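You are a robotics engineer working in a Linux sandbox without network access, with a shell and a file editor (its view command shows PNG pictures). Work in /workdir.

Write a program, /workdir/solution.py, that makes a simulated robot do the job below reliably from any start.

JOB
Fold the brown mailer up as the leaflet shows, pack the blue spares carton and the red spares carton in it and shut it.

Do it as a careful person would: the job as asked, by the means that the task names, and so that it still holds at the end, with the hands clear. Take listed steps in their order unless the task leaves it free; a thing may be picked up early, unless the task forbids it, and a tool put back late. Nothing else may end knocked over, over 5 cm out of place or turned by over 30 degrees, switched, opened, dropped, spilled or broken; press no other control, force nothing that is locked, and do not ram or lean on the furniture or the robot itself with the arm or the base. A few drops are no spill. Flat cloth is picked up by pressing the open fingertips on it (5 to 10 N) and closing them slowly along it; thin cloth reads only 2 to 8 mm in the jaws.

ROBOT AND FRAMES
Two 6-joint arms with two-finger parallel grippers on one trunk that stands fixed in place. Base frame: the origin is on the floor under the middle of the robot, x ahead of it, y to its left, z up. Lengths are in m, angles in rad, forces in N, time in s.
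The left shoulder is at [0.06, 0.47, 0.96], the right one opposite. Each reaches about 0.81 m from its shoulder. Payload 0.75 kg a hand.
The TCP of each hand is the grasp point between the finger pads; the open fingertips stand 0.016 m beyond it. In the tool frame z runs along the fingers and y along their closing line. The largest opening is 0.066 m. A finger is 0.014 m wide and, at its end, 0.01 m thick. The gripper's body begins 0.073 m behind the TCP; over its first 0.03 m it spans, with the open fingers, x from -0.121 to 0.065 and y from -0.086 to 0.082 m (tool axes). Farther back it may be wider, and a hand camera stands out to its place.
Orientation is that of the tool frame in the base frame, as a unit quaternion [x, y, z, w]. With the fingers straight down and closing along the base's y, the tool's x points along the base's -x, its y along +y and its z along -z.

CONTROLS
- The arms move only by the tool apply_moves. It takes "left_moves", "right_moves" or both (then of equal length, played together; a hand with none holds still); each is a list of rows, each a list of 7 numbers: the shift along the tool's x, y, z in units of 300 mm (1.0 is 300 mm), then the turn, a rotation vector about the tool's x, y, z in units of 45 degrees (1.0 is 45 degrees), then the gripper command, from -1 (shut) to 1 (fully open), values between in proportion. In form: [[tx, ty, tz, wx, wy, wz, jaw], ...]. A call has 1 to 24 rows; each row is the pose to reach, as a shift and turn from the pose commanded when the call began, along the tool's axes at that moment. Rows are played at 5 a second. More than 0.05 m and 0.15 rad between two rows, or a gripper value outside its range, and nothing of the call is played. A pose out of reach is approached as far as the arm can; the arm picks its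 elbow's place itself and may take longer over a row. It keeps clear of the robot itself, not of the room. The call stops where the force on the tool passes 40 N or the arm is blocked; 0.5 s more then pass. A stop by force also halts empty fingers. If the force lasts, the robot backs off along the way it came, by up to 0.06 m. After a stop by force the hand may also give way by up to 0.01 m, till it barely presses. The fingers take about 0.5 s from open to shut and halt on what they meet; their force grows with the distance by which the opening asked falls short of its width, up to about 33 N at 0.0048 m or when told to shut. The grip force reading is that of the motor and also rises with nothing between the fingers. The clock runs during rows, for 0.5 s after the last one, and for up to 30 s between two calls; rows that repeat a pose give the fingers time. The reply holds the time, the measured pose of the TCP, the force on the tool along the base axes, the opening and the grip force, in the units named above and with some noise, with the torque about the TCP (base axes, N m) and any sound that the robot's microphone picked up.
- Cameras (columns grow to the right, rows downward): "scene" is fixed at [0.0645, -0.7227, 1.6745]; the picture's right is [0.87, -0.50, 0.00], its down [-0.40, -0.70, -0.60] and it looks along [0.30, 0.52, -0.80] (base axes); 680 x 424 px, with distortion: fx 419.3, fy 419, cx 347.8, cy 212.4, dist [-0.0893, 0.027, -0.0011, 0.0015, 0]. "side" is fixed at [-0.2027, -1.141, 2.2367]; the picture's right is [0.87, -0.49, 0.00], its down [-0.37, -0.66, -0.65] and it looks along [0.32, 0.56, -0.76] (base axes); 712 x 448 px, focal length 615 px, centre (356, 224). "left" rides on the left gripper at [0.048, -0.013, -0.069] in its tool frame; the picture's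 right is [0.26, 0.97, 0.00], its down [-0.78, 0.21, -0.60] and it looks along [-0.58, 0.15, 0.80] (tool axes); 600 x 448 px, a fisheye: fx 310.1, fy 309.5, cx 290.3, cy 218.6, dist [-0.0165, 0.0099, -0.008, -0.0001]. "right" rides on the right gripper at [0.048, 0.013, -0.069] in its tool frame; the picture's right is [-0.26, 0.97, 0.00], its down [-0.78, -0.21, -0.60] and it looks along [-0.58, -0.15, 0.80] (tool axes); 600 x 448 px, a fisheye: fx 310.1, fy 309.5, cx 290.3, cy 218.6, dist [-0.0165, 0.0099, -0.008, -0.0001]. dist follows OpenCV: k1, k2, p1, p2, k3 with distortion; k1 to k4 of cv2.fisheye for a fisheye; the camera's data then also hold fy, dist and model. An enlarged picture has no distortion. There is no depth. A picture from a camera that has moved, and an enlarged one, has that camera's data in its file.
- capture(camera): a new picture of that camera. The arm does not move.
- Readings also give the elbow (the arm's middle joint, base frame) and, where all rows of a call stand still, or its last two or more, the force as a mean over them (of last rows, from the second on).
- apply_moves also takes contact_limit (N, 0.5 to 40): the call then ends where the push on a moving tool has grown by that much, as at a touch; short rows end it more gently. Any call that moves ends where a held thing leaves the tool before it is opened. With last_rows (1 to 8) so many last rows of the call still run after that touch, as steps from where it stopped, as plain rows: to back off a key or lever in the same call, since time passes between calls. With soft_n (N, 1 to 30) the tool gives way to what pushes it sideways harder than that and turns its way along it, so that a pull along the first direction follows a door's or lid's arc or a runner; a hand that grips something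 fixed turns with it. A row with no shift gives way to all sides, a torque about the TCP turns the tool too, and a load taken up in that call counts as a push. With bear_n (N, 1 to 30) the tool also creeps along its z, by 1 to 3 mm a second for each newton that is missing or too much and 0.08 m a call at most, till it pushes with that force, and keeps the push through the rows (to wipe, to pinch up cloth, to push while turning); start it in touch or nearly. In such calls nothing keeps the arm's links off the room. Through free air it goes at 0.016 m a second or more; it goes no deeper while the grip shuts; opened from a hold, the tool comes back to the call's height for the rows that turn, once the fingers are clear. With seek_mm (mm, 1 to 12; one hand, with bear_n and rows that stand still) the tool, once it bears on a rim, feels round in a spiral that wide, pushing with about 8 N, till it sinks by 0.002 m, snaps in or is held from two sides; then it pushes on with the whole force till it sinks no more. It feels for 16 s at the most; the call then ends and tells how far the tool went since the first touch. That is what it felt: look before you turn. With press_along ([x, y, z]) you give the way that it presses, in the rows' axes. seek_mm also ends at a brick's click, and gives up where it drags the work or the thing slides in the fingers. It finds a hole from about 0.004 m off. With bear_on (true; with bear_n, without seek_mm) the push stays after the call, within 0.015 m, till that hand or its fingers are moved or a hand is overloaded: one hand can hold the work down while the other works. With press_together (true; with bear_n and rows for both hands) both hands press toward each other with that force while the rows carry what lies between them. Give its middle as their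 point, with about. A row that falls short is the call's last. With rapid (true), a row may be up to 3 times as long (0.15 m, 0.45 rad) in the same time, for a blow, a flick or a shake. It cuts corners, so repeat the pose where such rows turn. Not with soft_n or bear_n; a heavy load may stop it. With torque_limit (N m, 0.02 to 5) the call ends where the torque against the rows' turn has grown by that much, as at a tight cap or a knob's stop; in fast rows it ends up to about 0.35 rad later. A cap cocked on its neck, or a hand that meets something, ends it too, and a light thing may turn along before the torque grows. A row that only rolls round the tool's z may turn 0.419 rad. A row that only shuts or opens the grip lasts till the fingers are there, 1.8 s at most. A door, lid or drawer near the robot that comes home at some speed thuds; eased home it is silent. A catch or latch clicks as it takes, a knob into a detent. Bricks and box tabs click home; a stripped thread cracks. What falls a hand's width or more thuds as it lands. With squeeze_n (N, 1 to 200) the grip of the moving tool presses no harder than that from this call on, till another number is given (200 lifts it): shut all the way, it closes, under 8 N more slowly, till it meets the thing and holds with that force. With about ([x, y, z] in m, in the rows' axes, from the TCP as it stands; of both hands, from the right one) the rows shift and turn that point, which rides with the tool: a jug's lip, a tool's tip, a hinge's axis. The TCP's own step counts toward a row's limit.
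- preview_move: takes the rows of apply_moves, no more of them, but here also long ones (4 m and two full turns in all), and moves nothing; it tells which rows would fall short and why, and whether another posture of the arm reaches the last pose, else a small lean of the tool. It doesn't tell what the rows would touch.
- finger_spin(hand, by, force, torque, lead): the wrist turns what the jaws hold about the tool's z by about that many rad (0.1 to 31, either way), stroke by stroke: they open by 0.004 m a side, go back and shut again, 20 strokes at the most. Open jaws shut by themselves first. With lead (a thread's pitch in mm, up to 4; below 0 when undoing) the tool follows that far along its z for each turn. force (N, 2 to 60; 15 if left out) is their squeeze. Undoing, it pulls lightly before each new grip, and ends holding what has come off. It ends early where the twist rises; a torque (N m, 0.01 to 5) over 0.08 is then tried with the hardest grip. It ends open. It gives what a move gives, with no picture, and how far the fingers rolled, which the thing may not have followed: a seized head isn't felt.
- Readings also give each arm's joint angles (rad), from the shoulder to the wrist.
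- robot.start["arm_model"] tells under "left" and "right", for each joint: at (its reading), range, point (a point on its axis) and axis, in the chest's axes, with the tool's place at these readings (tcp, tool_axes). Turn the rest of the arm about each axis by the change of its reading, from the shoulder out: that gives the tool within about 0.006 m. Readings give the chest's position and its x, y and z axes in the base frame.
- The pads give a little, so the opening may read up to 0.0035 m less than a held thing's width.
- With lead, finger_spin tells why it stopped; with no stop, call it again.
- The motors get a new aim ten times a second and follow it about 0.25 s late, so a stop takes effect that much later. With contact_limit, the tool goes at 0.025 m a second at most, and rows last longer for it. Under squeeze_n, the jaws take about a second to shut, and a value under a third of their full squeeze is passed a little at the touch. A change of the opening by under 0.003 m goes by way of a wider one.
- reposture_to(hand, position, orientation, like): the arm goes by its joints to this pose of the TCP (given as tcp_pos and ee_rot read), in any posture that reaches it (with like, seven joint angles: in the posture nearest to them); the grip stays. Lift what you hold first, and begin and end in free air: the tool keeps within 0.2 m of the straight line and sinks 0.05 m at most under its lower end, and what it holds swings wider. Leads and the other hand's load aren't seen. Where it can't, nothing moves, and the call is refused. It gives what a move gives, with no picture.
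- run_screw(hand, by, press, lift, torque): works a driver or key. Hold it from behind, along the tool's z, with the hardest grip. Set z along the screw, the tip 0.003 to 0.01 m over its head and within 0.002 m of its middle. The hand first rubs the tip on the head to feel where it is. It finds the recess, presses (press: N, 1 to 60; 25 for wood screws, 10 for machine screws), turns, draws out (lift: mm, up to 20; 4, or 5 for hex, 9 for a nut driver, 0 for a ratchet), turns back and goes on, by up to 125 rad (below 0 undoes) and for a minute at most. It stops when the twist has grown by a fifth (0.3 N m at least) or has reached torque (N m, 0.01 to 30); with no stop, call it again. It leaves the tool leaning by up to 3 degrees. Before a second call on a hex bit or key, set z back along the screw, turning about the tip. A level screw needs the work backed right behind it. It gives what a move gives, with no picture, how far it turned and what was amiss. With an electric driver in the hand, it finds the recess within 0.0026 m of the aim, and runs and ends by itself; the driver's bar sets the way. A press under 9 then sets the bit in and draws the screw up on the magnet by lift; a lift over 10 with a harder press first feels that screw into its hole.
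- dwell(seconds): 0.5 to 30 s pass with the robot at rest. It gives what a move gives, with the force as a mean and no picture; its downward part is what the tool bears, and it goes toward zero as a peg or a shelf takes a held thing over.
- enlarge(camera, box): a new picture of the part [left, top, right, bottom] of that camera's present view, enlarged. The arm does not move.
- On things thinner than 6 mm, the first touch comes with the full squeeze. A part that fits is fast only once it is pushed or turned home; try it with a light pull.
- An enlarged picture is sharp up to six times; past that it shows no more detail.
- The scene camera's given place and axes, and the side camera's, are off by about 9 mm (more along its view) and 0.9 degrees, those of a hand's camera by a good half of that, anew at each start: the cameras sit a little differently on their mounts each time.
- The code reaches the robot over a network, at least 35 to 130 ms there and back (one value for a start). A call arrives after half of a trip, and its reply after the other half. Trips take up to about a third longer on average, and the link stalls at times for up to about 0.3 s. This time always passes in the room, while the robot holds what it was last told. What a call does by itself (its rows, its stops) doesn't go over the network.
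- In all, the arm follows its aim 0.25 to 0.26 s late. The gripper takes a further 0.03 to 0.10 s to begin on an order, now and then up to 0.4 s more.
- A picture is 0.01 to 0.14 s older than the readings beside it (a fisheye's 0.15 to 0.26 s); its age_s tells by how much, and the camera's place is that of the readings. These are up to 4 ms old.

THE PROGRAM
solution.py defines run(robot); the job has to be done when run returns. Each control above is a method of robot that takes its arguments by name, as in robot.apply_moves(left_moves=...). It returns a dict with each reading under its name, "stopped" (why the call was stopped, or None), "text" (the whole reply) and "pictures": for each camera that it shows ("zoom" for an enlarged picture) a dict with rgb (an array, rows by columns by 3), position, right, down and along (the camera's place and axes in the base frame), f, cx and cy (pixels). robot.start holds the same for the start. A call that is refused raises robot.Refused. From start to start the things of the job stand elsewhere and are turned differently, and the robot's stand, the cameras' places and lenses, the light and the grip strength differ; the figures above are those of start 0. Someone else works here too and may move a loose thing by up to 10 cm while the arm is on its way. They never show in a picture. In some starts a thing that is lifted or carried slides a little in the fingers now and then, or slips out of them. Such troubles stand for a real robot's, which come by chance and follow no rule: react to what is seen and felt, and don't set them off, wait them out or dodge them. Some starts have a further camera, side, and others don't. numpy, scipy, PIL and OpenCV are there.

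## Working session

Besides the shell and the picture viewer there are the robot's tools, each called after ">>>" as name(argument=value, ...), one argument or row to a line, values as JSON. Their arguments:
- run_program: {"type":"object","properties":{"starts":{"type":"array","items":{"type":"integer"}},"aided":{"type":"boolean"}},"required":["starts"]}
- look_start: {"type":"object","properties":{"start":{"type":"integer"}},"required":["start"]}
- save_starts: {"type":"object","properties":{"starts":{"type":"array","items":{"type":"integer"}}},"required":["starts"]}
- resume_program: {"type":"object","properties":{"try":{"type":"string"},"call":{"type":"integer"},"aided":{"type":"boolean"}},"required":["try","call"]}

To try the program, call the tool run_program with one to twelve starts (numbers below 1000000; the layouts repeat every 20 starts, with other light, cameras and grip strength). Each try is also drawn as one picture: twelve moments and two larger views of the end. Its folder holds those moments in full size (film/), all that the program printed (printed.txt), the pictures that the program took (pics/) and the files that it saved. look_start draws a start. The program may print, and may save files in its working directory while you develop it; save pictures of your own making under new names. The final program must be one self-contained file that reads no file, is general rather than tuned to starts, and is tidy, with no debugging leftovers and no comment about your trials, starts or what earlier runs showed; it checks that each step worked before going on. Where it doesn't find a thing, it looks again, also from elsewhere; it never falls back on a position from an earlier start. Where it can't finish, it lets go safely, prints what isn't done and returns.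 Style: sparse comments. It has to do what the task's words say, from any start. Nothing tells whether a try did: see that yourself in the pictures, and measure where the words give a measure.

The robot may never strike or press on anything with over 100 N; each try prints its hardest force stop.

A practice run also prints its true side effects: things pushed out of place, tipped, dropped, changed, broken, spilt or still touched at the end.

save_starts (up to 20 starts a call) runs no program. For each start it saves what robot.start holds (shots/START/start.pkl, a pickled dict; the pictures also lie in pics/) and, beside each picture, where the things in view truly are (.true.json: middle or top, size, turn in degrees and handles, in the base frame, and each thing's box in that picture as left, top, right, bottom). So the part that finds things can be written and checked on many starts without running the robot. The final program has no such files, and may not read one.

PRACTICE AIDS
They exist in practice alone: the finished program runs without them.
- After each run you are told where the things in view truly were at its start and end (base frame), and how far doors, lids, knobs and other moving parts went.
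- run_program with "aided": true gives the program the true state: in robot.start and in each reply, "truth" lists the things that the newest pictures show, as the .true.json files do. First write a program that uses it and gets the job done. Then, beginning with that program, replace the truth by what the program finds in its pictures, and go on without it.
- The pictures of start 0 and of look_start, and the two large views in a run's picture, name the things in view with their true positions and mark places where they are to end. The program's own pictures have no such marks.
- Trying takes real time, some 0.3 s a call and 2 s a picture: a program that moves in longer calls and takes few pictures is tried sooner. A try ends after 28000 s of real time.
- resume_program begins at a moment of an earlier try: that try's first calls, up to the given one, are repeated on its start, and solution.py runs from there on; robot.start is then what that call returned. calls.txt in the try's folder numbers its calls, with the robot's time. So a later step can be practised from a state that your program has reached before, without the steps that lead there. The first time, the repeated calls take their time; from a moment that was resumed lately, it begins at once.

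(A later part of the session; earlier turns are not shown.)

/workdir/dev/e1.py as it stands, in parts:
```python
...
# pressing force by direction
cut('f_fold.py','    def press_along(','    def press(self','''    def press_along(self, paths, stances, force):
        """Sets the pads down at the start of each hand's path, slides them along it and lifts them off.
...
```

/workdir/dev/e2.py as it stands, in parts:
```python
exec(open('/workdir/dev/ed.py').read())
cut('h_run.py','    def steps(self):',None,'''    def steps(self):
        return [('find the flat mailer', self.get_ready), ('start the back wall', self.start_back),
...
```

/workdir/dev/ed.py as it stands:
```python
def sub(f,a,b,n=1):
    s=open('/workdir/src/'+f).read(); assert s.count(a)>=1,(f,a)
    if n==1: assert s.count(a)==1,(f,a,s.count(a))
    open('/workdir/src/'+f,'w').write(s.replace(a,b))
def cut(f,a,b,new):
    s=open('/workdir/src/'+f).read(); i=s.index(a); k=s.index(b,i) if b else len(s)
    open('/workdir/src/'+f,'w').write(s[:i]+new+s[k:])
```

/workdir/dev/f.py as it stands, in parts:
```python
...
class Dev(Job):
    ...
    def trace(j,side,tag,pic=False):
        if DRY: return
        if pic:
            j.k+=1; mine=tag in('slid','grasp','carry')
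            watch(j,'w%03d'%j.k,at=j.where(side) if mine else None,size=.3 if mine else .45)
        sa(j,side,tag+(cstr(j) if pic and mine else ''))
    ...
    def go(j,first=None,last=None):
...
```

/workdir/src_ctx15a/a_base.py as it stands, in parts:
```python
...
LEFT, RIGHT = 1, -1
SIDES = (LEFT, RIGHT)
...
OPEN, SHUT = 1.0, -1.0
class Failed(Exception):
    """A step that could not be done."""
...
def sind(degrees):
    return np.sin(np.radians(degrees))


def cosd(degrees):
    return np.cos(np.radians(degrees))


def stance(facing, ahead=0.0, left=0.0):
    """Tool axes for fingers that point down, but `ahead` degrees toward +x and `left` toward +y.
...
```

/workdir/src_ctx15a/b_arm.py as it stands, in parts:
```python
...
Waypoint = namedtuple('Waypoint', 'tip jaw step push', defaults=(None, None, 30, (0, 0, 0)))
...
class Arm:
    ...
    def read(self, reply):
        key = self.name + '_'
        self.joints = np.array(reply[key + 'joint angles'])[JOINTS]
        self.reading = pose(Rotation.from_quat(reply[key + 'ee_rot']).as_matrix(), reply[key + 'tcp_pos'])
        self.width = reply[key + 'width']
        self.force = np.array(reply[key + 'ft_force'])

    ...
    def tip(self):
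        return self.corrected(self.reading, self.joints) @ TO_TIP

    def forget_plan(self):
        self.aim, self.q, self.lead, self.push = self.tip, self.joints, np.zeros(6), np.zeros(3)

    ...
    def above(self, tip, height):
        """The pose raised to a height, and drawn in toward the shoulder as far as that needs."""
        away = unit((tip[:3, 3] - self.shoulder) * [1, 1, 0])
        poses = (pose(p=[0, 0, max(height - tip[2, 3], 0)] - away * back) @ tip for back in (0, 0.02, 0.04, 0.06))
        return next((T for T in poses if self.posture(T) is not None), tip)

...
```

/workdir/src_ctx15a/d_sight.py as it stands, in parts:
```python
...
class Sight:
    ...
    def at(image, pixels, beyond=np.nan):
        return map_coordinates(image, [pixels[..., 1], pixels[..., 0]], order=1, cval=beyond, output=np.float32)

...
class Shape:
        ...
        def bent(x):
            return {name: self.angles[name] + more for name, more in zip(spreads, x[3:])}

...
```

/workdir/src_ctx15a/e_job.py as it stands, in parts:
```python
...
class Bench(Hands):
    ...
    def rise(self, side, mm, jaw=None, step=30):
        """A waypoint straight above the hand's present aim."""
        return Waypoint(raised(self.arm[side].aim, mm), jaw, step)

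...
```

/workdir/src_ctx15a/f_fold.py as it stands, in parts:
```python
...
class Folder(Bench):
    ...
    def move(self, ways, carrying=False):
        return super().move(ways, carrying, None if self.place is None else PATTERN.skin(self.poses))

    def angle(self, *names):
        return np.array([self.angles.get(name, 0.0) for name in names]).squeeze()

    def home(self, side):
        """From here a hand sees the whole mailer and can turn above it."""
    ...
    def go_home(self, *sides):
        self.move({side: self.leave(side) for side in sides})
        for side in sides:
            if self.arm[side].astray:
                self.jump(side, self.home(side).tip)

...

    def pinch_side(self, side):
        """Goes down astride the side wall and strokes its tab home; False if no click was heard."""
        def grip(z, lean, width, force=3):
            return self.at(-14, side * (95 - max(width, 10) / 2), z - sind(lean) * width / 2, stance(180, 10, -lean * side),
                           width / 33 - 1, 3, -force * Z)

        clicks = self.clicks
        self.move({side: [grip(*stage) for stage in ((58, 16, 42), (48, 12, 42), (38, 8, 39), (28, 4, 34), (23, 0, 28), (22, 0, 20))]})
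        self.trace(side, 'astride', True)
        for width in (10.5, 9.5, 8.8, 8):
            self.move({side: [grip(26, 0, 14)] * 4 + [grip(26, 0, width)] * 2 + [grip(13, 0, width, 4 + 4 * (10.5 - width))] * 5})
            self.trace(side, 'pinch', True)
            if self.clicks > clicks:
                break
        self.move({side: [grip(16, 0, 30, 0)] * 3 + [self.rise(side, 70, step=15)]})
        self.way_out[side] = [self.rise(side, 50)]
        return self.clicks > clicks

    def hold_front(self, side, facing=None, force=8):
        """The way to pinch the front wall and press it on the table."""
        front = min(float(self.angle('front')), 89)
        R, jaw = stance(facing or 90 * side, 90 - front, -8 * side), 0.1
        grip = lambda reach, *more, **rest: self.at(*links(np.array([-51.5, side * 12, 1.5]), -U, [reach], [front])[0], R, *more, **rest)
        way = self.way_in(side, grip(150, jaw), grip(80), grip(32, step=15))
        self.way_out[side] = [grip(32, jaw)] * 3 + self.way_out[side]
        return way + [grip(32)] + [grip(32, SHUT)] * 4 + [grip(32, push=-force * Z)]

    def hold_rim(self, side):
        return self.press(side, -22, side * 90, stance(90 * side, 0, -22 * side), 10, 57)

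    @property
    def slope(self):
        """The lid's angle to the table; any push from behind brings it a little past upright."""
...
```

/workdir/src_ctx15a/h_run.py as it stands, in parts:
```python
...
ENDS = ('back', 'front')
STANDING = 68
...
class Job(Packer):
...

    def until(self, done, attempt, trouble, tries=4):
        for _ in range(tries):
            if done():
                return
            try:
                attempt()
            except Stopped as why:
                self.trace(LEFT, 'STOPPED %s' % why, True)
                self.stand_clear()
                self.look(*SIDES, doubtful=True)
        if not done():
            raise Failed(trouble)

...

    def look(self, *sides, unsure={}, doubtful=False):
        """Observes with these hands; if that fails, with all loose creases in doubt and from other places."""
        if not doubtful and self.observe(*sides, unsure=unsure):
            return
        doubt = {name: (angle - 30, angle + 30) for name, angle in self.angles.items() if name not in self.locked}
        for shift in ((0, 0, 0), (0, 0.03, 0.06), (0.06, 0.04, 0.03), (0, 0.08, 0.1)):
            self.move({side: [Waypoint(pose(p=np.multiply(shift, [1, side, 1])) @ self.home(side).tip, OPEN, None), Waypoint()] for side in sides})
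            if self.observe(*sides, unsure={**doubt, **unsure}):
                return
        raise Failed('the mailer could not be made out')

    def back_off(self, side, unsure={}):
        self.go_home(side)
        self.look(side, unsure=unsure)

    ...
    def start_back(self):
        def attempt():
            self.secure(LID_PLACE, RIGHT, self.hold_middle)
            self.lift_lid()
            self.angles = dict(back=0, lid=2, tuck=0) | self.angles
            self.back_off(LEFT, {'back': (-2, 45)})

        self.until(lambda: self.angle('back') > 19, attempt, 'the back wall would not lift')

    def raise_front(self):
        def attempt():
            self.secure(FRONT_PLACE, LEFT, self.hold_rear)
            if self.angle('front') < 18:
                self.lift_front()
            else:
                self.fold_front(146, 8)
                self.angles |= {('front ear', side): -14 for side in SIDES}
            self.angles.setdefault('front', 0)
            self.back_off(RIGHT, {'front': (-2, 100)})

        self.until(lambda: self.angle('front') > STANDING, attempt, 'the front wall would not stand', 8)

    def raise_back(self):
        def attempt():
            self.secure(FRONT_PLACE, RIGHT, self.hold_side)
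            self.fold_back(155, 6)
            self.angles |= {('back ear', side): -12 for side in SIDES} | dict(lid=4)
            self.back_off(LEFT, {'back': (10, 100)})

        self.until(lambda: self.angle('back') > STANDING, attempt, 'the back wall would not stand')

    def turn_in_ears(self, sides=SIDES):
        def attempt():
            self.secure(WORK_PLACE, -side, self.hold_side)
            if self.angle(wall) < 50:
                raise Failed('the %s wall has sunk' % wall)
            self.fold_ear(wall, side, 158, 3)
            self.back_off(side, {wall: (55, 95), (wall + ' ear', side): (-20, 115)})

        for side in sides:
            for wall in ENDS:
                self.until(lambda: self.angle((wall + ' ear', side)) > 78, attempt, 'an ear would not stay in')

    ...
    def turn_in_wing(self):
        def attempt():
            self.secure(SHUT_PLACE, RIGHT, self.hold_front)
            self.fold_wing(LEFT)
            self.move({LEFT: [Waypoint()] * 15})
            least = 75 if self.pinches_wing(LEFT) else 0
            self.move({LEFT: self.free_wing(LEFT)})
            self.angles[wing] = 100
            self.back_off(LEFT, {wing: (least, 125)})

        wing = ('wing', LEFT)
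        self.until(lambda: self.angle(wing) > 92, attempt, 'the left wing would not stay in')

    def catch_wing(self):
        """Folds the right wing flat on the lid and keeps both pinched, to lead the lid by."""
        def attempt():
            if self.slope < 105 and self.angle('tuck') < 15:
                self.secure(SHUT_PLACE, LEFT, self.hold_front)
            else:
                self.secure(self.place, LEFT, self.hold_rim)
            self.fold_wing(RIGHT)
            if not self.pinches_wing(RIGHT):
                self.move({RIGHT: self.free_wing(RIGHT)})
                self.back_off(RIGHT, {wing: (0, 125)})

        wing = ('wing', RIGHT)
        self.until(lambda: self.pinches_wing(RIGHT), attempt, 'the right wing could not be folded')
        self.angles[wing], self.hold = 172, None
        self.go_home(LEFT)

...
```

```bash
cd /workdir; python3 - <<'E'
exec(open('/workdir/dev/ed.py').read())
cut('f_fold.py','    def pinch_side(self, side):','    def hold_front(','''    def pinch_side(self, side):
        """Goes down astride the side wall and works its tab home; False if no click was heard.

        The jaws first stroke the inner wall down. If that is not enough they grip both walls and roll, which draws it down harder.
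        """
        def grip(z, lean, width, force=3):
            return self.at(-14, side * (95 - max(width, 10) / 2), z - sind(lean) * width / 2, stance(180, 10, -lean * side),
                           width / 33 - 1, 3, -force * Z)

        def rolled(angle, slack, force):
            width = (10 + 18 * sind(angle)) / cosd(angle)
            return self.at(-14, side * (90 + 9 * sind(angle)), 59.3 - 18 * cosd(angle) - width / 2 * sind(angle),
                           stance(180, 10, angle * side), (width + slack) / 33 - 1, 3, -force * Z)

        def stroke(width):
            return [grip(26, 0, 14)] * 4 + [grip(26, 0, width)] * 2 + [grip(13, 0, width, 4 + 4 * (10.5 - width))] * 5

        roll = ([rolled(0, 2, 0)] * 4 + [rolled(0, -3.5, 4)] * 4 + [rolled(angle, -3.5, 8) for angle in (*range(2, 17, 2), 16)]
                + [rolled(angle, 2, 2) for angle in np.linspace(16, 0, 6)])
        clicks = self.clicks
        self.move({side: [grip(*stage) for stage in ((58, 16, 42), (48, 12, 42), (38, 8, 39), (28, 4, 34), (23, 0, 28), (22, 0, 20))]})
        self.trace(side, 'astride', True)
        for way in (stroke(10.5), stroke(9.5), stroke(8.8), roll, roll, stroke(8), roll):
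            self.move({side: way})
            self.trace(side, 'pinch', True)
            if self.clicks > clicks:
                break
        self.move({side: [grip(16, 0, 30, 0)] * 3 + [self.rise(side, 70, step=15)]})
        self.way_out[side] = [self.rise(side, 50)]
        return self.clicks > clicks

''')
cut('h_run.py','    def until(self','    def look(self','''    def until(self, done, attempt, trouble, tries=4, unsure={}):
        """Repeats an attempt; unsure gives ranges for the creases that a broken-off attempt may have bent."""
        for _ in range(tries):
            if done():
                return
            try:
                attempt()
            except Stopped as why:
                self.trace(LEFT, 'STOPPED %s' % why, True)
                free = [side for side in SIDES if not self.pins(side)]
                self.stand_clear(free)
                self.look(*free, unsure=unsure, doubtful=True)
        if not done():
            raise Failed(trouble)

    def pins(self, side):
        """Whether this hand presses the blank down while the lid is low, so that it might rock back if let go."""
        arm = self.arm[side]
        return self.hold and self.hold[0] == side and arm.push.any() and arm.force[2] > 10 and self.angle('back') < STANDING

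    def stand_clear(self, sides=SIDES):
        """Lets go of whatever these hands hold or press, and takes them up and home."""
        if self.hold and self.hold[0] in sides:
            self.hold = None
        for side in sides:
            self.way_out[side] = []
            self.arm[side].forget_plan()
        for side in sorted(sides, key=lambda side: -self.arm[side].tip[2, 3]):
            arm = self.arm[side]
            ease = [Waypoint(jaw=min((arm.width + 0.012) / 0.033 - 1, OPEN))] * 4
            for way in (ease, [Waypoint(arm.above(arm.aim, self.table + 0.14), step=15)]):
                with suppress(Stopped):
                    self.move({side: way})
                arm.forget_plan()
            self.go_home(side)

''')
sub('h_run.py',"""            self.back_off(LEFT, {'back': (-2, 45)})

        self.until(lambda: self.angle('back') > 19, attempt, 'the back wall would not lift')""","""            self.back_off(LEFT, unsure)

        unsure = {'back': (-2, 45)}
        self.until(lambda: self.angle('back') > 19, attempt, 'the back wall would not lift', 5, unsure)""")
sub('h_run.py',"""            self.back_off(RIGHT, {'front': (-2, 100)})

        self.until(lambda: self.angle('front') > STANDING, attempt, 'the front wall would not stand', 8)""","""            self.back_off(RIGHT, unsure)

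        unsure = {'front': (-2, 100)}
        self.until(lambda: self.angle('front') > STANDING, attempt, 'the front wall would not stand', 8, unsure)""")
sub('h_run.py',"""            self.back_off(LEFT, {'back': (10, 100)})

        self.until(lambda: self.angle('back') > STANDING, attempt, 'the back wall would not stand')""","""            self.back_off(LEFT, unsure)

        unsure = {'back': (10, 100)}
        self.until(lambda: self.angle('back') > STANDING, attempt, 'the back wall would not stand', 4, unsure)""")
sub('h_run.py',"""            self.back_off(side, {wall: (55, 95), (wall + ' ear', side): (-20, 115)})

        for side in sides:
            for wall in ENDS:
                self.until(lambda: self.angle((wall + ' ear', side)) > 78, attempt, 'an ear would not stay in')""","""            self.back_off(side, unsure)

        for side in SIDES:
            for wall in ENDS:
                ear = (wall + ' ear', side)
                unsure = {wall: (55, 95), ear: (-20, 115)}
                self.until(lambda: self.angle(ear) > 78, attempt, 'an ear would not stay in', 4, unsure)""")
sub('h_run.py',"def turn_in_ears(self, sides=SIDES):","def turn_in_ears(self):")
sub('h_run.py',"""'the left wing would not stay in')""","""'the left wing would not stay in', 4, {wing: (0, 125)})""")
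sub('h_run.py',"""'the right wing could not be folded')""","""'the right wing could not be folded', 4, {wing: (0, 125)})""")
E
grep -n "turn_in_ears\|sides=" src/*.py dev/f.py dev/dry2.py; sed -n '/def look(self/,/def back_off/p' src/h_run.py
```

```text
src/h_run.py:68:    def stand_clear(self, sides=SIDES):
src/h_run.py:249:    def turn_in_ears(self):
src/h_run.py:420:                ('turn in the ears', self.turn_in_ears), ('square the front and back walls', self.square_ends),
    def look(self, *sides, unsure={}, doubtful=False):
        """Observes with these hands; if that fails, with all loose creases in doubt and from other places."""
        if not doubtful and self.observe(*sides, unsure=unsure):
            return
        doubt = {name: (angle - 30, angle + 30) for name, angle in self.angles.items() if name not in self.locked}
        for shift in ((0, 0, 0), (0, 0.03, 0.06), (0.06, 0.04, 0.03), (0, 0.08, 0.1)):
            self.move({side: [Waypoint(pose(p=np.multiply(shift, [1, side, 1])) @ self.home(side).tip, OPEN, None), Waypoint()] for side in sides})
            if self.observe(*sides, unsure={**doubt, **unsure}):
                return
        raise Failed('the mailer could not be made out')

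    def back_off(self, side, unsure={}):
```

```bash
cd /workdir; python3 - <<'E'
exec(open('/workdir/dev/ed.py').read())
sub('h_run.py',"""'the left wing would not stay in', 4, {wing: (0, 125)})""","""'the left wing would not stay in')""")
sub('h_run.py',"""'the right wing could not be folded', 4, {wing: (0, 125)})""","""'the right wing could not be folded')""")
E
dev/mk.sh all; timeout 500 python3 dev/dry2.py 0,6 2>&1 | tail -20; cat dev/t48.py | head -30
```

```text
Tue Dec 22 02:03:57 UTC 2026
start 0 [0.39 0.15 0.35] [ 0.54 -0.16  1.55] [ 0.56 -0.    2.76]
  #  > slide_to red -1 f42/l29 [568, -56]
  #  > stow blue 1.55 32
  #  > slide_to red -1 f24/l20 [436, -104]
  #  > stow red 5.9 -32.0
start 6 [0.43 0.15 2.53] [ 0.38 -0.14  1.19] [ 0.56 -0.12 -2.36]
  #  > drag [425, 87, 1581]
  #  > drag [394, 103, 631]
  #  > drag [389, 112, 349]
  #  > stow blue 1.19 32
  #  > stow red 0.79 -32.0
import sys
src=open('/workdir/dev/dry2.py').read().rsplit('\nfor s in',1)[0].replace("if j.last=='pinch_side': j.clicks+=1","pass")
sys.argv=['x','0','v']; exec(src)
Fake.start=pickle.load(open('/workdir/shots/0/start.pkl','rb'))
for side in SIDES:
        J=j=Faulty(Spy(Fake())); j.last=''; j.stage=''; j.place=np.array([.37,.06,0])
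        j.angles={(n,s):a for n,a in LOCKED.items() for s in SIDES}|{'front':88,'back':84,'lid':10,('outer',side):18,('top',side):3,('inner',side):1}
        for s in SIDES: j.arm[s].q=j.arm[s].posture(j.home(s).tip); j.arm[s].aim=j.home(s).tip
        j.roll_side(side); j.pinch_side(side)
```

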